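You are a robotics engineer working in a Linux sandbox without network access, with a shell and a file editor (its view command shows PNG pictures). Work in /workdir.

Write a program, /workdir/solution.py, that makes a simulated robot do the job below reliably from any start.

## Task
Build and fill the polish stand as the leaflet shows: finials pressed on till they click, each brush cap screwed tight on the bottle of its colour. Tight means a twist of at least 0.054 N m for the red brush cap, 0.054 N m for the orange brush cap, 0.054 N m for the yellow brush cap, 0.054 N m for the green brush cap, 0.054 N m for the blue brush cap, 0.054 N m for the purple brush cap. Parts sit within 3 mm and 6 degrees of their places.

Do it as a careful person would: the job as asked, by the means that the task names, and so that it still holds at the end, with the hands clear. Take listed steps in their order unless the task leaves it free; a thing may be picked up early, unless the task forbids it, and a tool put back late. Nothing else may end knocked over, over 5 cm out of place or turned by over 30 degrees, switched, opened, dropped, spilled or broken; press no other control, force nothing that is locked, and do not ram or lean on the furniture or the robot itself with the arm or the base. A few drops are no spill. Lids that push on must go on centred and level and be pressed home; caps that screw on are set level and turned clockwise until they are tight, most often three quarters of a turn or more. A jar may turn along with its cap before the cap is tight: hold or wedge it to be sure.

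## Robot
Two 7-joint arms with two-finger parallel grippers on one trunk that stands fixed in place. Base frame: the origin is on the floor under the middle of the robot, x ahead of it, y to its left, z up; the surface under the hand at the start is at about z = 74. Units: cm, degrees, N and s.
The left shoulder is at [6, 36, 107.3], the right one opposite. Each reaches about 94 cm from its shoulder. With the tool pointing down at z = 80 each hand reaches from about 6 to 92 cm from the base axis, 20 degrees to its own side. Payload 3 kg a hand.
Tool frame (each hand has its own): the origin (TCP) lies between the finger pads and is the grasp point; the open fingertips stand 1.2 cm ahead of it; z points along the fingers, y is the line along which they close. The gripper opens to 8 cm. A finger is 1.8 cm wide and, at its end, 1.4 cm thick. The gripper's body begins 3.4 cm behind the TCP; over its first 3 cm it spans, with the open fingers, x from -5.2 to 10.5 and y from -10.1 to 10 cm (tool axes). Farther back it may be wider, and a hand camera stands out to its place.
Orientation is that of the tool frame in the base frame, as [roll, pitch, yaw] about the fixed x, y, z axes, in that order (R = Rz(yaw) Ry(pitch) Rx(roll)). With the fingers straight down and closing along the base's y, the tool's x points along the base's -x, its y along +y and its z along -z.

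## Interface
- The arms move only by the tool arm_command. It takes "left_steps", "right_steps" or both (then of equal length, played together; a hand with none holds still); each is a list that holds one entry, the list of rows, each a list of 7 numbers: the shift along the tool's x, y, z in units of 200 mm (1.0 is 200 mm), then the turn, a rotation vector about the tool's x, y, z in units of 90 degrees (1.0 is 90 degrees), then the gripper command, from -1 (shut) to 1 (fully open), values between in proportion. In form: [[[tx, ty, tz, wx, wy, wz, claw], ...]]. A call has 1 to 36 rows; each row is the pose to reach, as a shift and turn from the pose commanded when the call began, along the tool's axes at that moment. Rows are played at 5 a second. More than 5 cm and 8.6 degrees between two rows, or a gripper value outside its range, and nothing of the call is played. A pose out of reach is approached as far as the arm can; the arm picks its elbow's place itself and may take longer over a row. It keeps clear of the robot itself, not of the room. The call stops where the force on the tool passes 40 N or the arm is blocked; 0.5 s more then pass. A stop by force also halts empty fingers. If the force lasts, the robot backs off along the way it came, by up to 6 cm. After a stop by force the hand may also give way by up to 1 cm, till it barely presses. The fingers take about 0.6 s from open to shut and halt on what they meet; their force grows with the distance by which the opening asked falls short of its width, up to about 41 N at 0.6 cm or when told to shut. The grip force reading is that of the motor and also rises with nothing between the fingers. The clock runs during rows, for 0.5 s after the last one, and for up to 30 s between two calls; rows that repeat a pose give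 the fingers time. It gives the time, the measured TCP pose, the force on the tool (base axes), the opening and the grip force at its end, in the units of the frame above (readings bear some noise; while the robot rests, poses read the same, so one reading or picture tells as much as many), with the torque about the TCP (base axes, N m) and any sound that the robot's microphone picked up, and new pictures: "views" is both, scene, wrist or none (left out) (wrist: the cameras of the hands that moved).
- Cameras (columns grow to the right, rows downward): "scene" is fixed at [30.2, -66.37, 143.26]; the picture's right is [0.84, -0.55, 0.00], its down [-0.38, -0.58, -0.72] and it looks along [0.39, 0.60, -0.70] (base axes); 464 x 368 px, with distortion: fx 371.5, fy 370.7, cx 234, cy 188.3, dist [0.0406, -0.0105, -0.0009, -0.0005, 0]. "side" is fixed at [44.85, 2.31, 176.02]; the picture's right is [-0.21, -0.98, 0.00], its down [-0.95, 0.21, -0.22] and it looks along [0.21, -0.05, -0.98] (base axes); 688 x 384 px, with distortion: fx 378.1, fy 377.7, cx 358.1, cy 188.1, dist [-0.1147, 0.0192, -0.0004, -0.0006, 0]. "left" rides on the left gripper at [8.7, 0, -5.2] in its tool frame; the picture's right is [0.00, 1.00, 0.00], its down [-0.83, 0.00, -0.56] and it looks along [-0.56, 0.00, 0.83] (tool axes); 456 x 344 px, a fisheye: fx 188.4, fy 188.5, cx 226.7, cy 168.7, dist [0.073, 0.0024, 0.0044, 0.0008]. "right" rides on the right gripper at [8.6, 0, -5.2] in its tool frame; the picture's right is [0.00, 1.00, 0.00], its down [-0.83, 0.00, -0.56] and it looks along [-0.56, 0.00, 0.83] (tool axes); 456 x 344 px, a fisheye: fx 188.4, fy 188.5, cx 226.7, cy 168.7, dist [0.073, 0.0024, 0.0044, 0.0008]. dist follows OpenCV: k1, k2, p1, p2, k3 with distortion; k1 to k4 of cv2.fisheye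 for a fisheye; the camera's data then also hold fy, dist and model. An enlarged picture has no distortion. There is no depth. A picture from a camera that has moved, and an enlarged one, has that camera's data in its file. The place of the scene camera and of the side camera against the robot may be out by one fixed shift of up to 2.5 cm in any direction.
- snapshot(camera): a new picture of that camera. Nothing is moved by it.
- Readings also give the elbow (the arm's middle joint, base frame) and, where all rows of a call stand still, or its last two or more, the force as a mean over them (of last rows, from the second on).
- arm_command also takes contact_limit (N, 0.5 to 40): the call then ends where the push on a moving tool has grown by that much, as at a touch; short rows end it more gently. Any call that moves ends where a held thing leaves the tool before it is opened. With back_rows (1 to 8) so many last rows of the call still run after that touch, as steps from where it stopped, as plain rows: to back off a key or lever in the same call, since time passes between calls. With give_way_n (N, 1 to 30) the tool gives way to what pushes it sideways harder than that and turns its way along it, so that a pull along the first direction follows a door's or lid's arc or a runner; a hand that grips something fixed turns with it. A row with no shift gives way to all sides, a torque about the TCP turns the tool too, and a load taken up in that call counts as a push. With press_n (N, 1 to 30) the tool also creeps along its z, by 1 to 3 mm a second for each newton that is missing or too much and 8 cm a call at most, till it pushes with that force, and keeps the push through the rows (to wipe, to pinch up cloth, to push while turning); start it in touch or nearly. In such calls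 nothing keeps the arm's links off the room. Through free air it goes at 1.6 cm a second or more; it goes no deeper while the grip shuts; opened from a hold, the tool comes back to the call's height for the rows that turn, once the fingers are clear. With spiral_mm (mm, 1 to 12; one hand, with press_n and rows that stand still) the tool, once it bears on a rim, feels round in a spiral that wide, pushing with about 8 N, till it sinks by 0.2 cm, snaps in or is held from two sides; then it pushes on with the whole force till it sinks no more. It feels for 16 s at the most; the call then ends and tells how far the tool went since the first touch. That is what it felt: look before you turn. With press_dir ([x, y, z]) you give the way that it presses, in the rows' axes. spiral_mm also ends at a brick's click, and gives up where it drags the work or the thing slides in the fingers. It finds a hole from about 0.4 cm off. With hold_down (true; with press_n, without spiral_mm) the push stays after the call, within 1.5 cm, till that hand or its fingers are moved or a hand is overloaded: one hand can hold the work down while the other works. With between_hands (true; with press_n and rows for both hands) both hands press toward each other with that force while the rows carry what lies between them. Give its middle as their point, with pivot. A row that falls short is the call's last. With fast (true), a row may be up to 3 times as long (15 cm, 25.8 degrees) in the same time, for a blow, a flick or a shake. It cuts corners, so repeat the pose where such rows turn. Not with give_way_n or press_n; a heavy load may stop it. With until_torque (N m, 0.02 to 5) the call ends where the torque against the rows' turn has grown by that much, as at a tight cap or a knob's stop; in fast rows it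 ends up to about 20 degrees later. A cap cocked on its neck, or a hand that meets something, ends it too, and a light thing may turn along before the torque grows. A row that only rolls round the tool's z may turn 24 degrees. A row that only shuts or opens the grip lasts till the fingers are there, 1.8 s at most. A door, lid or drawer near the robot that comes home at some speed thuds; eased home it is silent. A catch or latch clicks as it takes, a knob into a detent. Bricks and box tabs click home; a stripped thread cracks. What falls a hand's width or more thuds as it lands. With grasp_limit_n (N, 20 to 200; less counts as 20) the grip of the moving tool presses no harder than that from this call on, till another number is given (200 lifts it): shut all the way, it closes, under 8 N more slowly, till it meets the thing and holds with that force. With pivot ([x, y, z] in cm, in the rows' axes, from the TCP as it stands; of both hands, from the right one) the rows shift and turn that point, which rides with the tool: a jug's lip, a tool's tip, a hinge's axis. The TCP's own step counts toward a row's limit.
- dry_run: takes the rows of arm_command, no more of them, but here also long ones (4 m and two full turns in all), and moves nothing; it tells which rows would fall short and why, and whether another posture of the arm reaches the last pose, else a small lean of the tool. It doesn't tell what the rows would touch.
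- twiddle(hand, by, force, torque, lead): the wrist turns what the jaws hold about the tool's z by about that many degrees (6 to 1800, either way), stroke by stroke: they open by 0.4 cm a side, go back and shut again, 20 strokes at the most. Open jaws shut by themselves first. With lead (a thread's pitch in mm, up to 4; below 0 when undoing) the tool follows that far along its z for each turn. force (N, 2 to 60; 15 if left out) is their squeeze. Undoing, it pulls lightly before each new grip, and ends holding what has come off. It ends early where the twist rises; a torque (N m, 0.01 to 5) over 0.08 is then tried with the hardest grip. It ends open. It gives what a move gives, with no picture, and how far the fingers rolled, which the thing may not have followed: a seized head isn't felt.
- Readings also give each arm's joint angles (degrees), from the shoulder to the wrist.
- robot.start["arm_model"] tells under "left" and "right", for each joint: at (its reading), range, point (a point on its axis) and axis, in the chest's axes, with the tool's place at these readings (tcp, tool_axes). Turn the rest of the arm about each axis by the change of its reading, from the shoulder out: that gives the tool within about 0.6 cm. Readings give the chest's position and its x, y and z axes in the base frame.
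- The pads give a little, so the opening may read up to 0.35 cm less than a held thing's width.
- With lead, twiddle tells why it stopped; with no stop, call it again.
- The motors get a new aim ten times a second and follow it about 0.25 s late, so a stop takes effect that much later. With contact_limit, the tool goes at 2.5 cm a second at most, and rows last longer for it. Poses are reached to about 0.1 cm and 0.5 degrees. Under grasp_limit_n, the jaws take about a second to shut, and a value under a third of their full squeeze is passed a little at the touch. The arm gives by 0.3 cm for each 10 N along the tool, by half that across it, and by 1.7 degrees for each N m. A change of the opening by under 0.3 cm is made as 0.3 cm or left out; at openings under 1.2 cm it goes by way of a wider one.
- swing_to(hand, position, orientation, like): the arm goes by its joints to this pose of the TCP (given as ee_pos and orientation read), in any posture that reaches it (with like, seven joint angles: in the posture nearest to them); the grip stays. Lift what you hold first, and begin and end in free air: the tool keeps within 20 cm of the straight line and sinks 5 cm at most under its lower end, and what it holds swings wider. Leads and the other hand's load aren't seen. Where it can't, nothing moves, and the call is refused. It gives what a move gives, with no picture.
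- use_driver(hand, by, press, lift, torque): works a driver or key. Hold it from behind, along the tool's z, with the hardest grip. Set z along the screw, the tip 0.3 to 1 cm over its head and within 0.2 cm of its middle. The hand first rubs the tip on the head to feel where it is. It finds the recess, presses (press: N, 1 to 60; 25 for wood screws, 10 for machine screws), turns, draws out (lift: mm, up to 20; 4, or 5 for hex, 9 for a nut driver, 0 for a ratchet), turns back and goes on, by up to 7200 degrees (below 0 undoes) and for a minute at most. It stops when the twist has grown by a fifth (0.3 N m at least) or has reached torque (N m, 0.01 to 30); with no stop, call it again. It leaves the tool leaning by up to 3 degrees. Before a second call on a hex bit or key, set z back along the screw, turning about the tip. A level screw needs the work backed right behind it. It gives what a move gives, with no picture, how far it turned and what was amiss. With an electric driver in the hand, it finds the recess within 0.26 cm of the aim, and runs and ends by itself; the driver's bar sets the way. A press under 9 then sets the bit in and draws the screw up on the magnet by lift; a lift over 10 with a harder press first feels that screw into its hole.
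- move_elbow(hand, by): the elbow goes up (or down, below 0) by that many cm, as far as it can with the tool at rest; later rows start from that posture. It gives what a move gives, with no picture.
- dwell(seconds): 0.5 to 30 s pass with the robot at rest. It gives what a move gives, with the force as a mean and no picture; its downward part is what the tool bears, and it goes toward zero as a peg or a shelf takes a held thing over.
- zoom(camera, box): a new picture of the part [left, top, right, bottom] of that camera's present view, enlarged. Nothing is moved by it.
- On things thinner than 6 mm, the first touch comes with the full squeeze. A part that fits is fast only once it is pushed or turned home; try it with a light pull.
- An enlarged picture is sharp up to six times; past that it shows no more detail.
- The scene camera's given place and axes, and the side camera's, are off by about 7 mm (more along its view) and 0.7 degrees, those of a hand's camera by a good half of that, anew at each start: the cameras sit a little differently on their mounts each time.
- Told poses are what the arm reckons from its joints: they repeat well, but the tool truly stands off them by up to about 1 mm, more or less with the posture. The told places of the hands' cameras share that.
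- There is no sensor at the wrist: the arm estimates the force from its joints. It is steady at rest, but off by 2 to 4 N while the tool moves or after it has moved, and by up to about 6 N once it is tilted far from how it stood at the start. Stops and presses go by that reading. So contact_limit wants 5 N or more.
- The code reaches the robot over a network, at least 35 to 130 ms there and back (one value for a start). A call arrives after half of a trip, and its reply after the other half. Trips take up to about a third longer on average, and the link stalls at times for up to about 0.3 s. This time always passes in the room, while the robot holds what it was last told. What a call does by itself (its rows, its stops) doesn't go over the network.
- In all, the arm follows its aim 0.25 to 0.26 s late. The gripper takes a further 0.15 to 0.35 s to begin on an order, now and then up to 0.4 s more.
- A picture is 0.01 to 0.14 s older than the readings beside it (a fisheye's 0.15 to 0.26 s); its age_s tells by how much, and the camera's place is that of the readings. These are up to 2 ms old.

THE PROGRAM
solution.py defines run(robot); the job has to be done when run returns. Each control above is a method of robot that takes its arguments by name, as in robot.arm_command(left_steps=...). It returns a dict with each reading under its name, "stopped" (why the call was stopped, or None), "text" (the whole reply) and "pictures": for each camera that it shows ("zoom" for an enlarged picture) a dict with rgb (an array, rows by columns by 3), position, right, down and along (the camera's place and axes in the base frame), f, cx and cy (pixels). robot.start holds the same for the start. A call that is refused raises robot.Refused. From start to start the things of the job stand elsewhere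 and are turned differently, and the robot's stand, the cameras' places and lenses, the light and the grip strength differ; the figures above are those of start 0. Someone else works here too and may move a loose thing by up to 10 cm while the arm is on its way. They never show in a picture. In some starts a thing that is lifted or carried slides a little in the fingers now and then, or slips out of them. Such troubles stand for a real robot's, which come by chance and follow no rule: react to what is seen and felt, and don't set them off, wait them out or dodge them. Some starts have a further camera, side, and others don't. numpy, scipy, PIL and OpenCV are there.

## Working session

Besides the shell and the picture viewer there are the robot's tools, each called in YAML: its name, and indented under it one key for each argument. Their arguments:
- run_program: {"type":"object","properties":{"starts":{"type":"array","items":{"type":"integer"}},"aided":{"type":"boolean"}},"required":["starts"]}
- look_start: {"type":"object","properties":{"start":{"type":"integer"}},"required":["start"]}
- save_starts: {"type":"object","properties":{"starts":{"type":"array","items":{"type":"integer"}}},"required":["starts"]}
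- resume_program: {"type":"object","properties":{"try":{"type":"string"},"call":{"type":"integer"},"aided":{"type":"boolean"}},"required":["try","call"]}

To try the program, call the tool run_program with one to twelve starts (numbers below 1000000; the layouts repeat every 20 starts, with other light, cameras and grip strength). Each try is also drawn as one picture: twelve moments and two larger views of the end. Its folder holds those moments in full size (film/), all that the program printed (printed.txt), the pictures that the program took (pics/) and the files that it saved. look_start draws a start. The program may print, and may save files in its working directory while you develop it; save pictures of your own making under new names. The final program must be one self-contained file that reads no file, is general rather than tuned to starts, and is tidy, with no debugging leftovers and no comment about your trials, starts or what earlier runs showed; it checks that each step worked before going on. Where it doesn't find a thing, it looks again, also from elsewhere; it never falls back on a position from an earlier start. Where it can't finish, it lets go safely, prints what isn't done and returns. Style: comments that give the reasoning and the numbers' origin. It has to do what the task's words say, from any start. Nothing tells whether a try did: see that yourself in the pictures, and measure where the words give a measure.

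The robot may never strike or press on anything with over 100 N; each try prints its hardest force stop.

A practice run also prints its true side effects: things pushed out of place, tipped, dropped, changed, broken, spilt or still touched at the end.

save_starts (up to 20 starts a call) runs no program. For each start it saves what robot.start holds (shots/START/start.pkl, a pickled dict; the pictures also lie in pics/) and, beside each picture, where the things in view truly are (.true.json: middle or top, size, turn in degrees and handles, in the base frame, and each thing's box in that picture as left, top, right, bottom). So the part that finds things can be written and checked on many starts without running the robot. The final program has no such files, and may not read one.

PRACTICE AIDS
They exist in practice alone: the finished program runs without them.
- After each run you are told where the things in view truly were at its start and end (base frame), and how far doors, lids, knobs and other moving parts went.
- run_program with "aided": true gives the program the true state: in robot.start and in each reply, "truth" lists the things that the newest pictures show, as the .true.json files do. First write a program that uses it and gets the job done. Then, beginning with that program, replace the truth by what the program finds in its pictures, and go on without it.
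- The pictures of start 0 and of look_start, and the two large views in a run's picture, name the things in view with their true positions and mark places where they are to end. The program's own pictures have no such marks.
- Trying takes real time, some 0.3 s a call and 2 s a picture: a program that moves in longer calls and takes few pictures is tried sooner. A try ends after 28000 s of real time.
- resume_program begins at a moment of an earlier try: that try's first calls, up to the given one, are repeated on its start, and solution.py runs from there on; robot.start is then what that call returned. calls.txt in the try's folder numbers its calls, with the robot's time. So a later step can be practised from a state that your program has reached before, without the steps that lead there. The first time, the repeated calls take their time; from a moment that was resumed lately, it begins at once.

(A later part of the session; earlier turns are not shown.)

```bash
cd /workdir && cat src/f_arm.py src/g_plan.py
```

```text
# ----------------------------------------------------------------------------------------------
# Moving an arm.
# ----------------------------------------------------------------------------------------------

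DOWN = pose(rotation=np.diag([-1.0, 1.0, -1.0]))  # fingers down, camera toward the robot

WIDE = (112, 14, 342, 250)  # the part of a hand's picture that its body leaves free
CAMERA_AT = (8.65, 0, -5.15)  # a hand's camera in the tool frame, from the task sheet

# From the arm's model: the wrist's middle lies 20.7 behind the TCP and 8.8 toward the shoulder,
# and can get 71.9 from the shoulder. The last joint turns 164 either way from its middle.
WRIST_BACK, WRIST_ASIDE, STRETCH, ROLL = 20.7, 8.8, 71.2, 152.0


class Setback(Exception):
    """A step did not go as planned; it is worth looking again and trying anew."""


class Missing(Setback):
    """A thing is not where it was thought to be."""

    def __init__(self, thing, how="is not where it was"):
        super().__init__(f"the {thing.name} {how}")
        self.thing = thing


def tool_down(yaw=0.0, tilt=0.0):
    """A tool orientation; a tilt above 0 points the fingers away from the camera's side."""
    return turn(yaw * Z) @ turn(-tilt * Y) @ DOWN


def yaw_of(T):
    return math.degrees(math.atan2(T[1, 0], T[0, 0]))


def lean_of(axis):
    """The least turn, as a rotation vector, that takes z to this direction."""
    return unit(np.cross(Z, axis)) * math.degrees(math.acos(np.clip(axis[2], -1, 1)))


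class Obstacles:
    """What a hand has to keep clear of: these things and the table."""

    def __init__(self, things):
        self.cloud = np.vstack([np.zeros((0, 3))] + [apply(t.T, t.shape.cloud()) for t in things])
        self.faces = np.vstack([np.zeros((0, 5, 3))] + [[FACES @ t.T[:3, :3].T] * len(t.shape.halves) for t in things])
        self.halves = np.vstack([np.zeros((0, 5))] + [t.shape.halves for t in things])
        centres = np.vstack([np.zeros((0, 3))] + [apply(t.T, t.shape.centres) for t in things])
        self.middles = (self.faces * centres[:, None]).sum(2)

    def room(self, shape, T):
        """The gap, up to 3 cm, between a shape at pose T and the nearest obstacle."""
        corners = shape.corners().reshape(-1, 3)
        cloud = apply(inv(T), self.cloud)
        cloud = cloud[((cloud > corners.min(0) - 3) & (cloud < corners.max(0) + 3)).all(1)]
        corners = apply(T, corners)
        to_solids = (abs(self.faces @ corners.T - self.middles[..., None]) - self.halves[..., None]).max(1)
        return min(shape.distances(cloud).min(initial=3), to_solids.min(initial=3), corners[:, 2].min() - TABLE)


class Arm:
    """One arm with its gripper and camera. Poses that it takes and gives are true ones: sag, the
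    arm's own error as last seen in a picture, is put on and taken off here."""

    def __init__(self, robot, side):
        self.robot, self.side, self.sign = robot, side, 1 if side == "left" else -1
        self.shoulder = robot.start["chest position"] + np.array([6.0, 36.0 * self.sign, 0.0])
        self.reading, self.sag = robot.start, np.eye(4)
        self.aim = self.told  # rows count from the pose last commanded, not from the one reached
        self.claw = 1.0
        self.lens = robot.start["pictures"][side]
        self.mount = pose(CAMERA_AT, (inv(self.told) @ camera_pose(self.lens))[:3, :3])
        self.error = np.eye(4)
        self.table = None  # the table's colour in this camera
        self.held = self.grip = None  # the thing in the fingers, and its pose in the tool frame
        self.clicks = 0

    @property
    def told(self):
        angles = self.reading[self.side + "_orientation"]
        return pose(self.reading[self.side + "_ee_pos"], Rotation.from_euler("xyz", angles, degrees=True).as_matrix())

    @property
    def tool(self):
        return self.sag @ self.told

    @property
    def gap(self):
        return self.reading[self.side + "_finger_gap"]

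    @property
    def force(self):
        return np.array(self.reading[self.side + "_contact_force"])

    def wrist(self, T):
        """Where the wrist's middle is for this pose, and how far the last joint is off its middle."""
        along, span = T[:3, 2], T[:3, 3] - self.shoulder
        outward = unit(span - (span @ along) * along)
        roll = math.degrees(math.atan2(np.cross(outward, T[:3, 0]) @ along, -outward @ T[:3, 0]))
        return T[:3, 3] - WRIST_BACK * along - WRIST_ASIDE * outward, wrap(roll + 45 * self.sign)

    def strain(self, T):
        """0 for an easy pose, more toward the ends of the arm's range, infinite beyond them."""
        wrist, roll = self.wrist(T)
        stretch = norm(wrist - self.shoulder)
        if stretch > STRETCH or abs(roll) > ROLL:
            return math.inf
        return max(0, stretch - 67) ** 2 / 8 + (roll / 130) ** 4

    def within_reach(self, T):
        """The pose, drawn toward the shoulder as far as the arm's length asks."""
        span = self.wrist(T)[0] - self.shoulder
        return pose(-unit(span * [1, 1, 0]) * 1.05 * max(0, norm(span) - STRETCH)) @ T

    def room(self, T, obstacles, gap, load=None):
        """The gap between the obstacles and the hand, the wrist (a ball of 8 cm) and the load."""
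        wrist = self.wrist(T)[0]
        room = min(obstacles.room(hand_shape(round(gap, 1)), T), wrist[2] - TABLE - 8,
                   np.linalg.norm(obstacles.cloud - wrist, axis=1).min(initial=99) - 8)
        return min(room, obstacles.room(load.shape, T @ self.grip)) if load else room

    def path(self, start, end, step=4.0):
        """Poses from start to end. Turning about the vertical and leaning are blended apart, so
        that a load stays upright and the last joint does not go round by its stop."""
        ends = []
        for T in (start, end):
            lean = lean_of(-T[:3, 2])
            yaw = yaw_of(turn(-lean) @ T @ DOWN)
            span = T[:3, 3] - self.shoulder
            middle = math.degrees(math.atan2(span[1], span[0])) - 45 * self.sign
            ends.append(np.r_[T[:3, 3], middle + wrap(yaw - middle), apply(turn(-yaw * Z), lean)])
        change = ends[1] - ends[0]
        count = max(1, math.ceil(max(norm(change[:3]) / step, (abs(change[3]) + norm(change[4:])) / 8)))
        return [pose(p[:3]) @ turn(p[3] * Z) @ turn(p[4:]) @ DOWN
                for p in ends[0] + np.outer(np.arange(1, count + 1) / count, change)]

    def call(self, control, **arguments):
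        try:
            self.reading = getattr(self.robot, control)(**arguments)
        except self.robot.Refused as refusal:
            self.aim = self.told
            raise Setback(f"a call was refused: {refusal}") from refusal
        self.clicks += "snap" in self.reading["text"]
        if self.held:
            self.held.T = self.tool @ self.grip
            if self.gap < 0.2:  # the thinnest part, the sign, reads 0.36
                thing, self.held, self.aim = self.held, None, self.told
                raise Missing(thing, "has slipped out of the fingers")
        return self.reading["stopped"]

    def follow(self, poses, **options):
        """Plays the poses as rows. Gives the reason if the robot stopped on the way."""
        poses = [inv(self.sag) @ T for T in poses]
        for first in range(0, len(poses), 20):  # 20 rows turn by less than half a circle
            steps = [inv(self.aim) @ T for T in poses[first:first + 20]]
            rows = [[*map(float, T[:3, 3] / 20), *map(float, turn_of(T) / 90), self.claw] for T in steps]
            self.aim = self.aim @ steps[-1]
            stopped = self.call("arm_command", **{self.side + "_steps": [rows]}, **options)
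            if not stopped and "out of reach" in self.reading["text"]:
                stopped = "out of reach"
            if stopped:
                self.aim = self.told
                return stopped
        return None

    def line(self, T, step=3.0, rest=1, **options):
        """Goes straight to a pose; the rows of rest let the arm, which lags, catch up."""
        return self.follow(self.path(self.sag @ self.aim, T, step) + [T] * rest, **options)

    def go(self, T, step=3.0, **options):
        """As line, where nothing should be met."""
        stopped = self.line(T, step, **options)
        if stopped:
            raise Setback(f"the {self.side} hand was stopped: {stopped}")

    def travel(self, T, things):
        """Goes to a pose over whatever stands between, no higher than it takes to clear that."""
        obstacles = Obstacles([thing for thing in things if thing is not self.held])
        start = self.sag @ self.aim
        wanted = min(1.5, *(self.room(end, obstacles, self.gap, self.held) - 0.05 for end in (start, T)))
        routes = [[start, T]] + [
            [start, *(self.within_reach(shift(z=max(start[2, 3], T[2, 3]) + rise - end[2, 3]) @ end)
                      for end in (start, T)), T] for rise in (0, 2, 4, 7, 10, 14, 18, 23, 28)]
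        for route in routes:
            # Only the way up and the way down may pass as near to things as the two ends lie.
            short = len(route) == 2 and norm(start[:3, 3] - T[:3, 3]) < 3
            margins = [wanted, 1.5, wanted] if len(route) > 2 else [wanted if short else 1.5]
            legs = list(zip(route, route[1:]))
            if all(self.room(self.within_reach(P), obstacles, self.gap, self.held) >= margin
                   for leg, margin in zip(legs, margins) for P in self.path(*leg, 1.5)):
                break
        else:
            raise Setback(f"no free way for the {self.side} hand")
        legs = [leg for leg in legs if not np.allclose(*leg, atol=0.01)]
        for leg in legs:
            poses = [self.within_reach(P) for P in self.path(*leg)]
            stopped = self.follow(poses + poses[-1:] * (3 if leg is legs[-1] else 0))
            if stopped:
                raise Setback(f"the {self.side} hand was stopped: {stopped}")

    def set_gap(self, gap, **options):
        """Opens or shuts the fingers; such a row lasts till they are there."""
        self.claw = float(np.clip(gap / 4 - 1, -1, 1))
        return self.follow([self.sag @ self.aim] * 2, **options)

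    def twiddle(self, **how):
        """Turns what lies between the fingers. Gives the reason if it stopped early."""
        stopped = self.call("twiddle", hand=self.side, **how)
        self.aim, self.claw = self.told, self.gap / 4 - 1
        return stopped

    def picture(self, box):
        picture = self.robot.zoom(camera=self.side, box=[float(b) for b in box])["pictures"]["zoom"]
        return View(picture, self, self.gap)

    def look(self, points, margin=12):
        """An enlarged picture that holds these points, as far as the fisheye sees them."""
        x, y, z = apply(inv(self.tool @ self.mount @ self.error), np.reshape(points, (-1, 3))).T
        angle = np.minimum(np.arctan2(np.hypot(x, y), z), 1.3)
        radius = angle * (1 + self.lens["dist"][0] * angle ** 2) * self.lens["f"]
        pixels = unit(np.c_[x, y]) * radius[:, None] + (self.lens["cx"], self.lens["cy"])
        size = np.array([self.lens["rgb"].shape[1], WIDE[3] + 25])
        low, high = np.clip(pixels.min(0) - margin, 0, size), np.clip(pixels.max(0) + margin, 0, size)
        half = np.clip((high - low).max() / 2, 40, size / 2)  # under 40, enlarging adds no detail
        middle = np.clip((low + high) / 2, half, size - half)
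        return self.picture([*(middle - half), *(middle + half)])

    def facing(self, point, distance, yaw, tilt):
        """The tool pose from which the camera looks at a point from this far off."""
        T = tool_down(yaw, tilt)
        return pose(point - apply(T @ self.mount, distance * Z)) @ T


# ----------------------------------------------------------------------------------------------
# Choosing grasps.
# ----------------------------------------------------------------------------------------------

Grasp = collections.namedtuple("Grasp", "pose width cost")  # the tool's pose in the thing's frame
Move = collections.namedtuple("Move", "arm grasp cost index")
OPEN_BY = 1.2  # the fingers come down this much wider than the thing
LET_GO_BY = 0.7


def grasps(kind):
    """The ways to hold a kind of thing, apart from those that its symmetry repeats.

    Each puts a point of the pads, 0.4 ahead of the TCP, at a point of the thing, with the hand
    tilted about the line along which the fingers close. Tilts lengthen the reach, and the steep
    ones take up what lies on its side.
    """
    def ways(point, yaw, width, tilts, best_tilt=0, cost=0.0):
        return [Grasp(pose(point) @ tool_down(yaw, tilt) @ shift(z=-0.4), width,
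                      cost + (abs(tilt - best_tilt) / 40) ** 2) for tilt in tilts]

    steep = (-55, -45, -30, -15, 0, 15, 25, 35, 45, 55)
    if kind == "riser":
        # Leaning back lets the camera see the riser's end, which tells if it slides along.
        return [g for x in (-1, -2.5, 1) for g in ways((x, 0, 2.2), 0, 4.6, (-20, -10, 0, 15), -20, abs(x + 1) / 4)]
    if kind == "bar":
        # With the fingers in two wells, nothing sticks out at the sides, where there is no room.
        web = WELL_PITCH - 2 * WELL_HALF
        return ([g for x in (-3, 3) for g in ways((x, 0, 1.1), 90, web, (0, 10), 0)]
                + ways((-1, 0, 1.3), 0, 4.6, (-20, 0), -20, 2))
    if kind == "sign":
        # By an upper corner; the flatter the hand lies along the sign, the farther it reaches.
        return [g for x, yaw in ((5.9, 0), (-5.9, 180)) for g in ways((x, 0, 15.4), yaw, 0.4, (-15, -30, -45, -60, -75), -30)]
    if kind == "finial":
        return [g for z in (1.1, 1.3, 1.45) for g in ways((0, 0, z), 0, 1.6, steep, 0, 2 * (z - 1.1))]
    if kind == "bottle":
        return [g for z in (2.8, 3.2) for g in ways((0, 0, z), 0, 2.6, steep, 0, z - 2.8)]
    return ways((0, 0, 2.3), 0, 1.75, steep)


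def hand_cost(arm, T, gap, obstacles):
    """How awkward it is to have the hand here and to come and go by the way straight up."""
    cost = arm.strain(T) + arm.strain(shift(z=6) @ T)
    if cost < math.inf:
        room = min(arm.room(shift(z=z) @ T, obstacles, gap) for z in (0, 3))
        cost += math.inf if room < 0.15 else 0.25 / min(room, 1.5)
    return cost


def best_spin(arm, thing, T, grasp, gap, obstacles):
    """Of the turns that leave a thing at pose T looking the same, the one that suits the hand
    best, and its cost."""
    spins = [turn(angle * Z) for angle in thing.shape.turns]
    costs = [hand_cost(arm, T @ spin @ grasp, gap, obstacles) for spin in spins]
    return spins[int(np.argmin(costs))], min(costs)


def plan(arms, thing, start, end, things):
    """The easiest way for one of the arms to take a thing from one pose to another, or None.
    A grasp that has been tried on it before gives way to a fresh one."""
    obstacles = Obstacles([other for other in things if other is not thing])
    moves = [Move(arm, grasp, grasp.cost + 0.5 * thing.tried[arm, index], index)
             for arm in arms for index, grasp in enumerate(grasps(thing.kind))]
    best, least = None, math.inf
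    for move in sorted(moves, key=lambda m: m.cost):
        arm, grasp, cost, _ = move
        if cost < least:
            spin, extra = best_spin(arm, thing, start, grasp.pose, grasp.width + OPEN_BY, obstacles)
            cost += extra
        if cost < least:
            cost += best_spin(arm, thing, end, grasp.pose, grasp.width + LET_GO_BY, obstacles)[1]
        if cost < least:
            best, least = move._replace(grasp=grasp._replace(pose=spin @ grasp.pose), cost=cost), cost
    return best
```

```bash
cd /workdir && cat src/h_scene.py src/i_job.py
```

```text
# ----------------------------------------------------------------------------------------------
# Keeping track of where things are.
# ----------------------------------------------------------------------------------------------

FRONT_ROW, BACK_ROW = ("red", "orange", "yellow"), ("green", "blue", "purple")  # from the left
COLOURS = FRONT_ROW + BACK_ROW
WORK_AREA = (36, 102, -66, 50)  # the part of the table that the hands can get at
COARSE = (0.5, 0.3, 0.2, 0.12, 0.08, 0.05)  # reaches for a fit that starts half a cm off

# The turns to try in a search. Sign and leaflet face the robot more or less.
TURNS = dict(bottle=np.arange(0, 90, 15), finial=[0], knob=[0], board=np.arange(-150, -29, 6),
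             leaflet=np.arange(-140, -39, 5))


def seek_standing(views, thing, things, height=TABLE):
    """Looks for a thing that stands at this height. Gives its pose, or None."""
    kind, hidden = thing.kind, 0
    if kind == "cap":
        kind = "knob"
    elif kind == "sign":
        kind, hidden = "board", HOLDER_HEIGHT - HOLDER_FLOOR
    rest = shift(z=0.3) @ turn(-30 * X) if kind == "leaflet" else shift(z=hidden)
    rests = [(shift(z=height) @ rest, TURNS.get(kind, np.arange(-180, 0, 5)))]
    others = [other for other in things if other is not thing]
    T = search(views, Thing(kind, thing.colour), others, rests, WORK_AREA)
    return None if T is None else T @ shift(z=-hidden)


def seek_lying(views, thing, things, height=TABLE):
    """Looks for a thing that has fallen on its side. Gives its pose, or None."""
    centre, half = thing.shape.centres[0], thing.shape.halves[0]
    rest = shift(z=height + half[1]) @ turn(90 * X) @ pose(-centre)
    return search(views, thing, things, [(rest, np.arange(0, 360, 5 if half[0] > 5 else 15))], WORK_AREA)


class Scene:
    """The things, the two arms, and the looking that keeps the poses true."""

    def __init__(self, robot):
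        self.right, self.left = self.arms = Arm(robot, "right"), Arm(robot, "left")
        self.slab, self.leaflet = Thing("slab", "white"), Thing("leaflet", "white")
        self.sign, self.holder, self.rack = Thing("sign", "black"), Thing("holder", None), Thing("rack", None)
        self.riser = Thing("riser", "black")
        self.bars = [Thing("bar", "brown", "well bar") for _ in range(2)]
        self.bottles = {c: Thing("bottle", c, c + " bottle") for c in COLOURS}
        self.caps = {c: Thing("cap", c, c + " cap") for c in COLOURS}
        self.finials = [Thing("finial", "brass") for _ in range(2)]
        # In the order of finding them: big things first, so that no small one is seen in them.
        self.all = [self.slab, self.leaflet, self.sign, self.holder, self.riser, *self.bars,
                    *self.bottles.values(), *self.caps.values(), self.rack, *self.finials]

    @property
    def things(self):
        return [thing for thing in self.all if thing.T is not None]

    def riders(self, base):
        return [rider for thing in self.things if thing.base is base for rider in [thing] + self.riders(thing)]

    def move_to(self, thing, T):
        motion = T @ inv(thing.T)
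        for part in [thing] + self.riders(thing):
            part.T = motion @ part.T

    def other(self, arm):
        return self.left if arm is self.right else self.right

    def use(self, arm):
        """Takes the other arm out of the way, to its own side of the table."""
        other = self.other(arm)
        aside = shift(46, 52 * other.sign, TABLE + 32) @ tool_down()
        if norm(other.told[:3, 3] - aside[:3, 3]) > 2:
            other.travel(aside, self.things)
        return arm

    def overlook(self, arm, y, x=57.7):
        """A wide picture from above, from a height that clears everything on the table."""
        self.use(arm).travel(arm.within_reach(shift(x, y, TABLE + 33) @ tool_down()), self.things)
        return arm.picture(WIDE)

    def circle(self, arm, point, stations):
        """Pictures of a point from several sides: (distance, yaw, tilt) for each."""
        views = []
        for station in stations:
            T = arm.facing(point, *station)
            arm.travel(arm.within_reach(shift(z=max(0, TABLE + 22 - T[2, 3])) @ T), self.things)
            views.append(arm.look(point + grid((-11, 11), (-11, 11), [0])))
        return views

    def survey(self):
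        """Finds everything and works out how the cameras sit on their mounts.

        A mount's error of several mm shifts all that the camera sees in a way that turns with
        the hand, so pictures of the same things from several sides give it away.
        """
        right, left = self.arms
        wide = [self.overlook(right, y) for y in (-50, -24)]
        right.table = np.median([view.image[:300] for view in wide], (0, 1, 2))
        self.find_slab(wide)
        mounts = [Freedom(np.eye(4), [0.5] * 6, eye=arm) for arm in self.arms]
        coarse = (1.4, 1.0, 0.7, 0.5, 0.3, 0.2, 0.1)
        views = wide[1:] + self.circle(right, apply(self.slab.T, 3 * Z),
                                       ((29, 0, 0), (36, 35, 15), (29, 90, -5), (29, -80, -25)))
        trials = []
        for T in (self.slab.T, self.slab.T @ turn(180 * Z)):  # only its posts tell front from back
            self.slab.T, right.error, mounts[0].total = T, np.eye(4), np.zeros(6)
            freedoms = [mounts[0], on_table(self.slab, 1.0)]
            for count in range(1, len(views) + 1):  # one more side at a time keeps each edge within reach
                support, _ = fit(views[:count], [self.slab], self.things, freedoms, coarse)[self.slab]
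            trials.append((support, self.slab.T, right.error, mounts[0].total))
        note("slab", *[t[0] for t in trials])
        _, self.slab.T, right.error, mounts[0].total = max(trials, key=lambda trial: trial[0])

        wide += [self.overlook(left, y) for y in (28, self.slab.T[1, 3] + 16)]
        left.table = np.median([view.image[:300] for view in wide[2:]], (0, 1, 2))
        fit(wide[3:], [self.slab], self.things, mounts[1:], coarse)
        for thing in self.all:
            self.find_in(wide, thing)
        bottles = [b.T[:3, 3] for b in self.bottles.values() if b.T is not None] or [self.slab.T[:3, 3]]
        views += self.circle(left, np.mean(bottles, 0) + 2 * Z, ((29, 60, -25), (36, -20, 15), (29, -100, -5)))
        views += wide[:1] + wide[2:]
        subjects = [thing for thing in self.things if thing is not self.leaflet]
        freedoms = mounts + [on_table(thing) for thing in subjects]
        fit(views, subjects, self.things, freedoms, (0.5, 0.35, 0.25))
        freedoms += [Freedom(view.tool, [0.03] * 6, views=[view]) for view in views]  # each posture's sag
        fit(views, subjects, self.things, freedoms, (0.2, 0.12, 0.08, 0.05))
        for thing in self.all:
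            self.find_in(views, thing)

    def find_slab(self, views):
        def loosely(thing):  # the camera's height and tilt are not known well yet
            return Freedom(pose(thing.T[:3, 3]), (0.5, 0.5, 0.5, 0.5, 0.5, 3), [thing])

        T = search(views[-1:], self.slab, [], [(shift(z=TABLE), np.arange(-180, 0, 5))], WORK_AREA, loosely)
        if T is None:
            raise Setback("the slab is not to be seen")
        self.slab.T = shift(*T[:2, 3], TABLE) @ turn(yaw_of(T) * Z)

    def find_in(self, views, thing):
        """Looks in these pictures for a thing whose place is not known."""
        if thing.T is not None or thing is self.holder:
            return
        if thing is self.rack:
            return self.find_rack(views)
        height = dict(cap=RACK_HEIGHT, sign=HOLDER_FLOOR).get(thing.kind, 0)
        thing.T = seek_standing(views, thing, self.things, TABLE + height)
        if thing is self.sign and thing.T is not None:
            self.holder.T, thing.base = thing.T @ shift(z=-height), self.holder

    def find_rack(self, views):
        """The rack has the table's colour, so it is found by the row of caps that stand in it."""
        caps = [cap for cap in self.caps.values() if cap.T is not None]
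        if len(caps) == len(self.caps):
            points = np.array([cap.T[:2, 3] for cap in caps])
            along = np.linalg.svd(points - points.mean(0))[2][0]
            self.rack.T = shift(*points.mean(0), TABLE) @ turn(math.degrees(math.atan2(along[1], along[0])) * Z)
            for cap in caps:
                cap.base = self.rack

    def measure(self, arm, views, subjects, reaches=(0.18, 0.12, 0.08, 0.05)):
        """Refits things, and what the hand holds, to pictures taken from about one posture."""
        freedoms = [Freedom(pose(arm.tool[:3, 3]), (0, 0, 0.05, 0.04, 0.04, 0), [arm.held] * bool(arm.held), views)]
        for thing in self.things:
            riders = self.riders(thing)
            if thing is arm.held:
                thing.T = views[-1].tool @ arm.grip
                freedoms.append(Freedom(views[-1].tool, (0.06, 0.06, 0.06, 0.4, 0.7, 0.4), [thing]))
            elif thing.base is None and any(t in subjects for t in [thing] + riders):
                freedoms.append(on_table(thing, also=riders))
            elif thing in subjects:  # it has only its play on the base
                freedoms.append(on_table(thing, 0.04, 2.0 if thing.kind == "bottle" else 0.1, riders))
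        support = fit(views, subjects, self.things, freedoms, reaches)
        arm.sag = views[-1].tool @ inv(arm.told)
        if arm.held:
            arm.grip = inv(views[-1].tool) @ arm.held.T
        return support

    def relocate(self, views, thing):
        """Finds a thing anew in these pictures, and with it all that it stands on or carries.
        Tells whether it was found."""
        root = thing
        while root.base is not None:
            root = root.base
        group = [root] + self.riders(root)
        if len(group) == 1:
            T = seek_standing(views, thing, self.things)
            T = seek_lying(views, thing, self.things) if T is None else T
            thing.T = thing.T if T is None else T
            return T is not None

        # What stands on top shows best. Where it is found, the group is turned about it till the
        # edges of all fit.
        anchor = max(group, key=lambda t: (t.kind in ("cap", "sign"), t is thing and not self.riders(t),
                                           t.kind == "bottle", t.kind == "bar", t.T[2, 3]))
        T = seek_standing(views, anchor, [t for t in self.things if t not in group], anchor.T[2, 3])
        if T is None:
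            return False
        trials = [(0.6, root.T)]  # a true fit finds over 0.75 of the edges
        offset = pose(-anchor.T[:3, 3]) @ root.T
        for angle in range(-60, 61, 5):
            self.move_to(root, pose(T[:3, 3]) @ turn(angle * Z) @ offset)
            support = fit(views, group, self.things, [on_table(root, also=group[1:])], COARSE[:4])
            trials.append((share_found(support), root.T))
        best = max(trials, key=lambda trial: trial[0])
        note("group", root.name, best[0], vec(best[1]))
        self.move_to(root, best[1])
        return best is not trials[0]

    def hunt(self, thing, found):
        """Takes pictures till found(pictures) is true: first round the thing's last place, from
        three sides, then all over the table. Gives the pictures."""
        free = [arm for arm in self.arms if not arm.held]
        point = np.r_[(self.slab if thing.T is None else thing).T[:2, 3], TABLE + 2]
        nearest = min(free, key=lambda arm: norm(point - arm.shoulder))
        stations = [(nearest, nearest.facing(point, 36, yaw * nearest.sign, tilt))
                    for yaw, tilt in ((0, -10), (-75, -15), (60, -25))]
        stations += [(arm, shift(x, y * arm.sign, TABLE + 33) @ tool_down())
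                     for arm in free for x, y in ((58, 0), (80, 24), (58, 26), (58, 52), (40, 16))]
        views = []
        for arm, T in stations:
            self.use(arm).travel(arm.within_reach(T), self.things)
            views.append(arm.picture(WIDE))
            if len(views) > 1 and found(views[-3:]):
                return views
        raise Missing(thing, "is nowhere to be seen")


# ----------------------------------------------------------------------------------------------
# Taking things and setting them down.
# ----------------------------------------------------------------------------------------------


class Place(collections.namedtuple("Place", "base seat depth")):
    """Where a thing is to go: its base (None for the table), its pose on that, and how far it has
    to be lowered from the first touch."""

    @property
    def T(self):
        return self.seat if self.base is None else self.base.T @ self.seat

    def tool(self, arm, height):
        """The tool pose that holds the arm's load this high over its seat."""
        return shift(z=height) @ self.T @ inv(arm.grip)

    def misfit(self, thing):
        """How far the worst corner of a thing is over or under its seat."""
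        return abs(thing.corners() - thing.corners(self.T))[:, 2].max()


SEATED = 0.3  # the task's 3 mm
NUDGES = ((0, 0), (0, 0), (0.08, 0), (-0.08, 0), (0, 0.08), (0, -0.08))  # about the parts' play


class Hands(Scene):

    def obstacles(self, thing):
        return Obstacles([other for other in self.things if other is not thing])

    def stand(self):
        """The parts that make up the stand's frame so far."""
        return [self.slab] + [t for t in self.riders(self.slab) if t.kind in ("riser", "bar")]

    def confirm(self, arm, thing):
        """Looks whether a thing is where it is thought to be, and measures it there."""
        views = [arm.look(thing.corners(), 25)]
        evidence, T = weigh(views, thing, self.things, near(thing, thing.T))
        note("confirm", thing.name, evidence, vec(inv(thing.T) @ T))
        if evidence < PRESENT:
            raise Missing(thing)
        self.move_to(thing, T)
        self.measure(arm, views, [thing])

    def approach(self, arm, thing, grasp):
        """Brings the open fingers round a thing, after a last look at it from just above."""
        self.use(arm).set_gap(grasp.width + OPEN_BY)
        arm.travel(shift(z=6) @ thing.T @ grasp.pose, self.things)
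        self.confirm(arm, thing)
        arm.go(shift(z=3.5) @ thing.T @ grasp.pose, 1.0, rest=0, contact_limit=10)
        arm.go(thing.T @ grasp.pose, 0.4, rest=2, contact_limit=10)

    def pick(self, thing, move):
        arm, grasp = move.arm, move.grasp
        note("plan", thing.name, move.arm.side, vec(move.grasp.pose), move.cost)
        self.approach(arm, thing, grasp)
        thing.tried[arm, move.index] += 1
        arm.set_gap(0)
        if abs(arm.gap - grasp.width) > min(0.4, grasp.width / 2):
            raise Missing(thing, "is not between the fingers")
        # While it still stands on its base its height is known, which makes this the best moment
        # to measure how it lies in the fingers.
        self.measure(arm, [arm.look(thing.corners())], [thing])
        arm.held, arm.grip, thing.base = thing, inv(arm.tool) @ thing.T, None
        note("grip", vec(arm.grip @ grasp.pose))
        arm.go(shift(z=5.5) @ arm.sag @ arm.aim, 0.8)  # that clears a bottle, known or not

    def look_at_load(self, arm, also=()):
        """Takes pictures of the load and finds out whether it has slid or swung between the pads.
        The sign is edge on to its own hand's camera, so the other hand looks as well."""
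        thing = arm.held
        views = [arm.look([*thing.corners(), *also])]
        tool = views[0].tool
        if thing is self.sign:
            views.append(self.other(arm).look(thing.corners()))

        def between_pads(trial):
            return Freedom(tool, (0.3, 0.05, 0.3, 0.4, 4, 0.4), [trial])

        def weighed(slides):
            starts = [tool @ shift(x, 0, z) @ turn(swing * Y) @ arm.grip for x, z, swing in slides]
            return weigh(views, thing, self.things, starts, between_pads, (0.25, 0.18, 0.12, 0.08))

        evidence, T = weighed([(0, 0, 0)])
        note("in hand", evidence, vec(inv(tool) @ T @ inv(arm.grip)))
        if evidence < 0.85:
            slides = grid((0, -0.5, 0.5, -1, 1), (0, 0.5, -0.5, 1), (0, -3, 3, -7, 7))
            evidence, T = weighed(sorted(slides, key=lambda s: norm(s / (1, 1, 12))))
            note("slid?", evidence, vec(inv(tool) @ T @ inv(arm.grip)))
        if evidence < PRESENT:
            raise Setback(f"the {thing.name} has shifted in the fingers")
        # A small difference is more likely the fit's own error, which the next fit keeps down.
        if abs(thing.corners(T) - thing.corners(tool @ arm.grip)).max() > 0.15:
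            arm.grip, thing.T = inv(tool) @ T, T
        return views[0]

    def aim_at(self, arm, place):
        """Measures the load and the place in the same pictures, so that the camera's own errors
        fall out of the difference."""
        thing = arm.held
        mouth = grid((-1.5, 1.5), (-1.5, 1.5), place.depth + thing.shape.corners()[..., 2].min())
        views, bases = [self.look_at_load(arm, apply(place.T, mouth))], []
        if place.base is not None:
            bases = [place.base]
            if place.base not in (self.rack, self.holder):
                bases = list(dict.fromkeys(self.stand() + bases))
            views.insert(0, arm.look(bases[0].corners()))
            self.measure(arm, views, bases, (0.5, 0.3, 0.2))
        support = self.measure(arm, views, bases + [thing] * (thing is not self.sign))
        if bases and share_found({base: support[base] for base in bases}) < 0.55:  # 0.75 and up is usual
            raise Missing(bases[0])

    def lower(self, arm, place, nudge):
        """Lowers the load into its place: gently at the rim, more firmly once it is guided."""
        def tool(height):
            return shift(*nudge) @ place.tool(arm, height)

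        arm.go(tool(place.depth + 0.4), 0.3, rest=2)
        note("hover", vec(inv(place.T) @ arm.held.T))
        stopped = arm.line(tool(max(place.depth - 0.6, 0)), 0.1, contact_limit=8)
        note("entry", vec(inv(place.T) @ arm.held.T), stopped)
        for _ in range(3):
            if 0.15 < arm.held.T[2, 3] - place.T[2, 3] < place.depth - 0.4:
                arm.line(tool(0), 0.25, contact_limit=18)
                note("deep", vec(inv(place.T) @ arm.held.T))

    def slot_in(self, arm, place):
        """The slot is only 0.1 wider and longer than the sign, which also hides it. So the corner
        under the hand goes in first, well inside the slot's length; it is drawn against the
        slot's end, and then the other corner is let down."""
        end = math.copysign(1, inv(arm.grip)[0, 3])
        corner = shift(end * SIGN_HALF)

        def tool(depth, inward, lean):
            leaning = corner @ turn(end * lean * Y) @ inv(corner)
            return place.T @ shift(-end * inward, across, place.depth - depth) @ leaning @ inv(arm.grip)

        for across in (0, -0.07, 0.07, -0.14, 0.14, -0.21, 0.21):
            arm.go(tool(-0.6, 0.8, 7), 0.3, rest=2)
            stopped = arm.line(tool(0.8, 0.8, 7), 0.12, contact_limit=8)
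            note("peck", across, vec(inv(tool(0.8, 0.8, 7) @ arm.grip @ corner) @ arm.held.T @ corner), stopped)
            if arm.tool[2, 3] < tool(0.5, 0.8, 7)[2, 3]:
                # Drawing 0.6 too far keeps the corner at the end; the sign gives way in the pads.
                # Turning back 2.2 degrees too far then makes up for that at the hand's height.
                arm.go(tool(0.8, -0.6, 7), 0.2)
                for lean in (5, 3, 1, -1, -2.2):
                    arm.go(tool(0.8, -0.6, lean), 0.15, rest=0)
                note("level", vec(inv(place.T) @ arm.held.T))
                arm.line(tool(place.depth, -0.6, -2.2), 0.15, rest=2, contact_limit=10)
                note("down", vec(inv(place.T) @ arm.held.T))
                break

    def watch(self, arm, place):
        """Sets the other hand where it sees the face of the sign at a place."""
        other = self.other(arm)
        T = other.facing(apply(place.T, 10 * Z), 34, yaw_of(place.T) + 90 - 35 * other.sign, 10)
        other.travel(other.within_reach(T), self.things)

    def suited(self, arm, place):
        """The place with its seat turned as suits the hand that holds the load, or None."""
        spin, cost = best_spin(arm, arm.held, place.T, inv(arm.grip), arm.gap + LET_GO_BY, self.obstacles(arm.held))
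        return place._replace(seat=place.seat @ spin) if cost < math.inf else None

    def put(self, arm, place):
        """Brings the load to its place and lets it go there, once it is seen to be down."""
        thing = self.use(arm).held
        for nudge in NUDGES:
            place = self.suited(arm, place)
            if place is None:
                raise Setback(f"the {thing.name} cannot be set down as it is held")
            arm.travel(place.tool(arm, place.depth + 1.5), self.things)
            if thing is self.sign:
                self.watch(arm, place)
            self.aim_at(arm, place)
            if thing is self.sign:
                self.slot_in(arm, place)
            else:
                self.lower(arm, place, nudge)
            if arm.held.T[2, 3] - place.T[2, 3] < 0.7:  # it may only have given way in the pads
                self.look_at_load(arm)
                note("misfit", place.misfit(thing))
                if place.misfit(thing) < SEATED + 0.1:
                    arm.held, thing.T, thing.base = None, place.T, place.base
                    return self.let_go(arm)
            arm.go(shift(z=place.depth + 1.5 - thing.T[2, 3] + place.T[2, 3]) @ arm.tool, 0.4, rest=3)
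        raise Setback(f"the {thing.name} does not go in")

    def let_go(self, arm):
        arm.held = None
        arm.set_gap(arm.gap + LET_GO_BY)
        arm.go(shift(z=5) @ arm.sag @ arm.aim, 1.0, rest=3)

    def is_seated(self, views, thing, T):
        """Whether a thing shows at this pose on the stand. Its hole or post leaves it no way
        sideways, so that what offset there is tells its height."""
        def rising(trial):
            return Freedom(T, (0.04, 0.04, 0.5, 0.3, 1.0, 0.3), [trial])

        evidence, seen = weigh(views, thing, self.things, [T], rising, (0.3, 0.2, 0.12))
        note("seated", thing.name, evidence, vec(inv(T) @ seen))
        return evidence > PRESENT and abs(thing.corners(seen) - thing.corners(T)).max() < SEATED

    def check_seat(self, arm, thing):
        views = [arm.look(thing.corners(), 40)]
        self.measure(arm, views, [t for t in self.stand() if t is not thing], (0.3, 0.2, 0.12, 0.08))
        return self.is_seated(views, thing, thing.T)

    def spare_spots(self, thing):
        """Where a thing can be left for a while, the handiest first."""
        if thing is self.sign:
            return [Place(self.holder, shift(z=HOLDER_FLOOR), HOLDER_HEIGHT - HOLDER_FLOOR)]
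        others = [other for other in self.things if other is not thing]
        if thing.kind == "cap":
            spots = [Place(self.rack, shift(RACK_PITCH * (k - 2.5), 0, RACK_HEIGHT), STEM) for k in range(6)]
            spots = [s for s in spots if all(norm((s.T - t.T)[:3, 3]) > 2 for t in others if t.kind == "cap")]
        else:
            obstacles = Obstacles(others)
            spots = [Place(None, shift(x, y, TABLE) @ turn(90 * Z), 0) for x, y in grid(spread(42, 78, 4), spread(-48, 32, 4))]
            spots = [s for s in spots if obstacles.room(thing.shape, shift(z=3) @ s.T) > 2.9
                     and np.linalg.norm(obstacles.cloud[:, :2] - s.T[:2, 3], axis=1).min() > 6]
        return sorted(spots, key=lambda s: norm(s.T[:2, 3] - (54, 0)))

    def fetch(self, thing, place):
        """Takes a thing into a hand that can bring it to its place. Gives that arm."""
        move = plan(self.arms, thing, thing.T, place.T, self.things)
        if move is None:
            (self.draw_nearer if thing.base is self.holder else self.relay)(thing, place)
            move = plan(self.arms, thing, thing.T, place.T, self.things)
        if move is None:
            raise Setback(f"neither hand can bring the {thing.name} to its place")
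        self.pick(thing, move)
        return move.arm

    def relay(self, thing, place):
        """Hands a thing on by way of a spot that both arms reach."""
        options = []
        for spot in self.spare_spots(thing)[:8]:
            first = plan(self.arms, thing, thing.T, spot.T, self.things)
            second = first and plan(self.arms, thing, spot.T, place.T, self.things)
            if second:
                options.append((first.cost + second.cost, first, spot))
        if options:
            _, move, spot = min(options, key=lambda option: option[0])
            note("relay", thing.name, move.arm.side, vec(spot.seat))
            self.pick(thing, move)
            self.put(move.arm, spot)

    def draw_nearer(self, sign, place):
        """The fingers have to lie along the sign's faces, which leaves a far sign out of reach.
        Fingers that come at it askew do reach it: they turn it with its light holder as they shut,
        and then draw both nearer, by less than the 5 cm and 30 degrees that the task allows."""
        def about(point, angle):
            return pose(point) @ turn(angle * Z) @ pose(-point)

        everything, start = Obstacles(self.things), sign.T
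        around = Obstacles([t for t in self.things if t not in (sign, self.holder)])
        options = []
        for arm, grasp, skew in itertools.product(self.arms, grasps("sign"), range(-48, 49, 4)):
            askew = about((start @ grasp.pose)[:3, 3], skew) @ start
            if hand_cost(arm, askew @ grasp.pose, 4, everything) < math.inf:
                options.append((abs(skew), arm, grasp, askew))
        for _, arm, grasp, askew in sorted(options, key=lambda option: option[0])[:6]:
            way = unit((arm.shoulder - start[:3, 3]) * (1, 1, 0))
            for pull, angle in sorted(grid(spread(0, 4, 1), spread(-24, 24, 4)), key=lambda e: max(e[0] / 4, abs(e[1]) / 24)):
                end = pose(pull * way) @ about(start[:3, 3], angle) @ start
                if (arm.strain(pose(-0.5 * way) @ end @ grasp.pose) < math.inf
                        and around.room(self.holder.shape, shift(z=1) @ end) > 0.5
                        and plan([arm], sign, end, place.T, [t for t in self.things if t is not self.holder])):
                    note("draw", arm.side, vec(grasp.pose), _, pull, angle)
                    self.approach(arm, sign, Grasp(inv(start) @ askew @ grasp.pose, 4 - OPEN_BY, 0))
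                    for gap in (2.0, 1.3, 0):
                        arm.set_gap(gap)
                    self.move_to(self.holder, arm.tool @ inv(grasp.pose) @ inv(sign.T) @ self.holder.T)
                    arm.go(end @ grasp.pose, 0.2, rest=2)
                    self.move_to(self.holder, end @ inv(sign.T) @ self.holder.T)
                    return self.let_go(arm)
```

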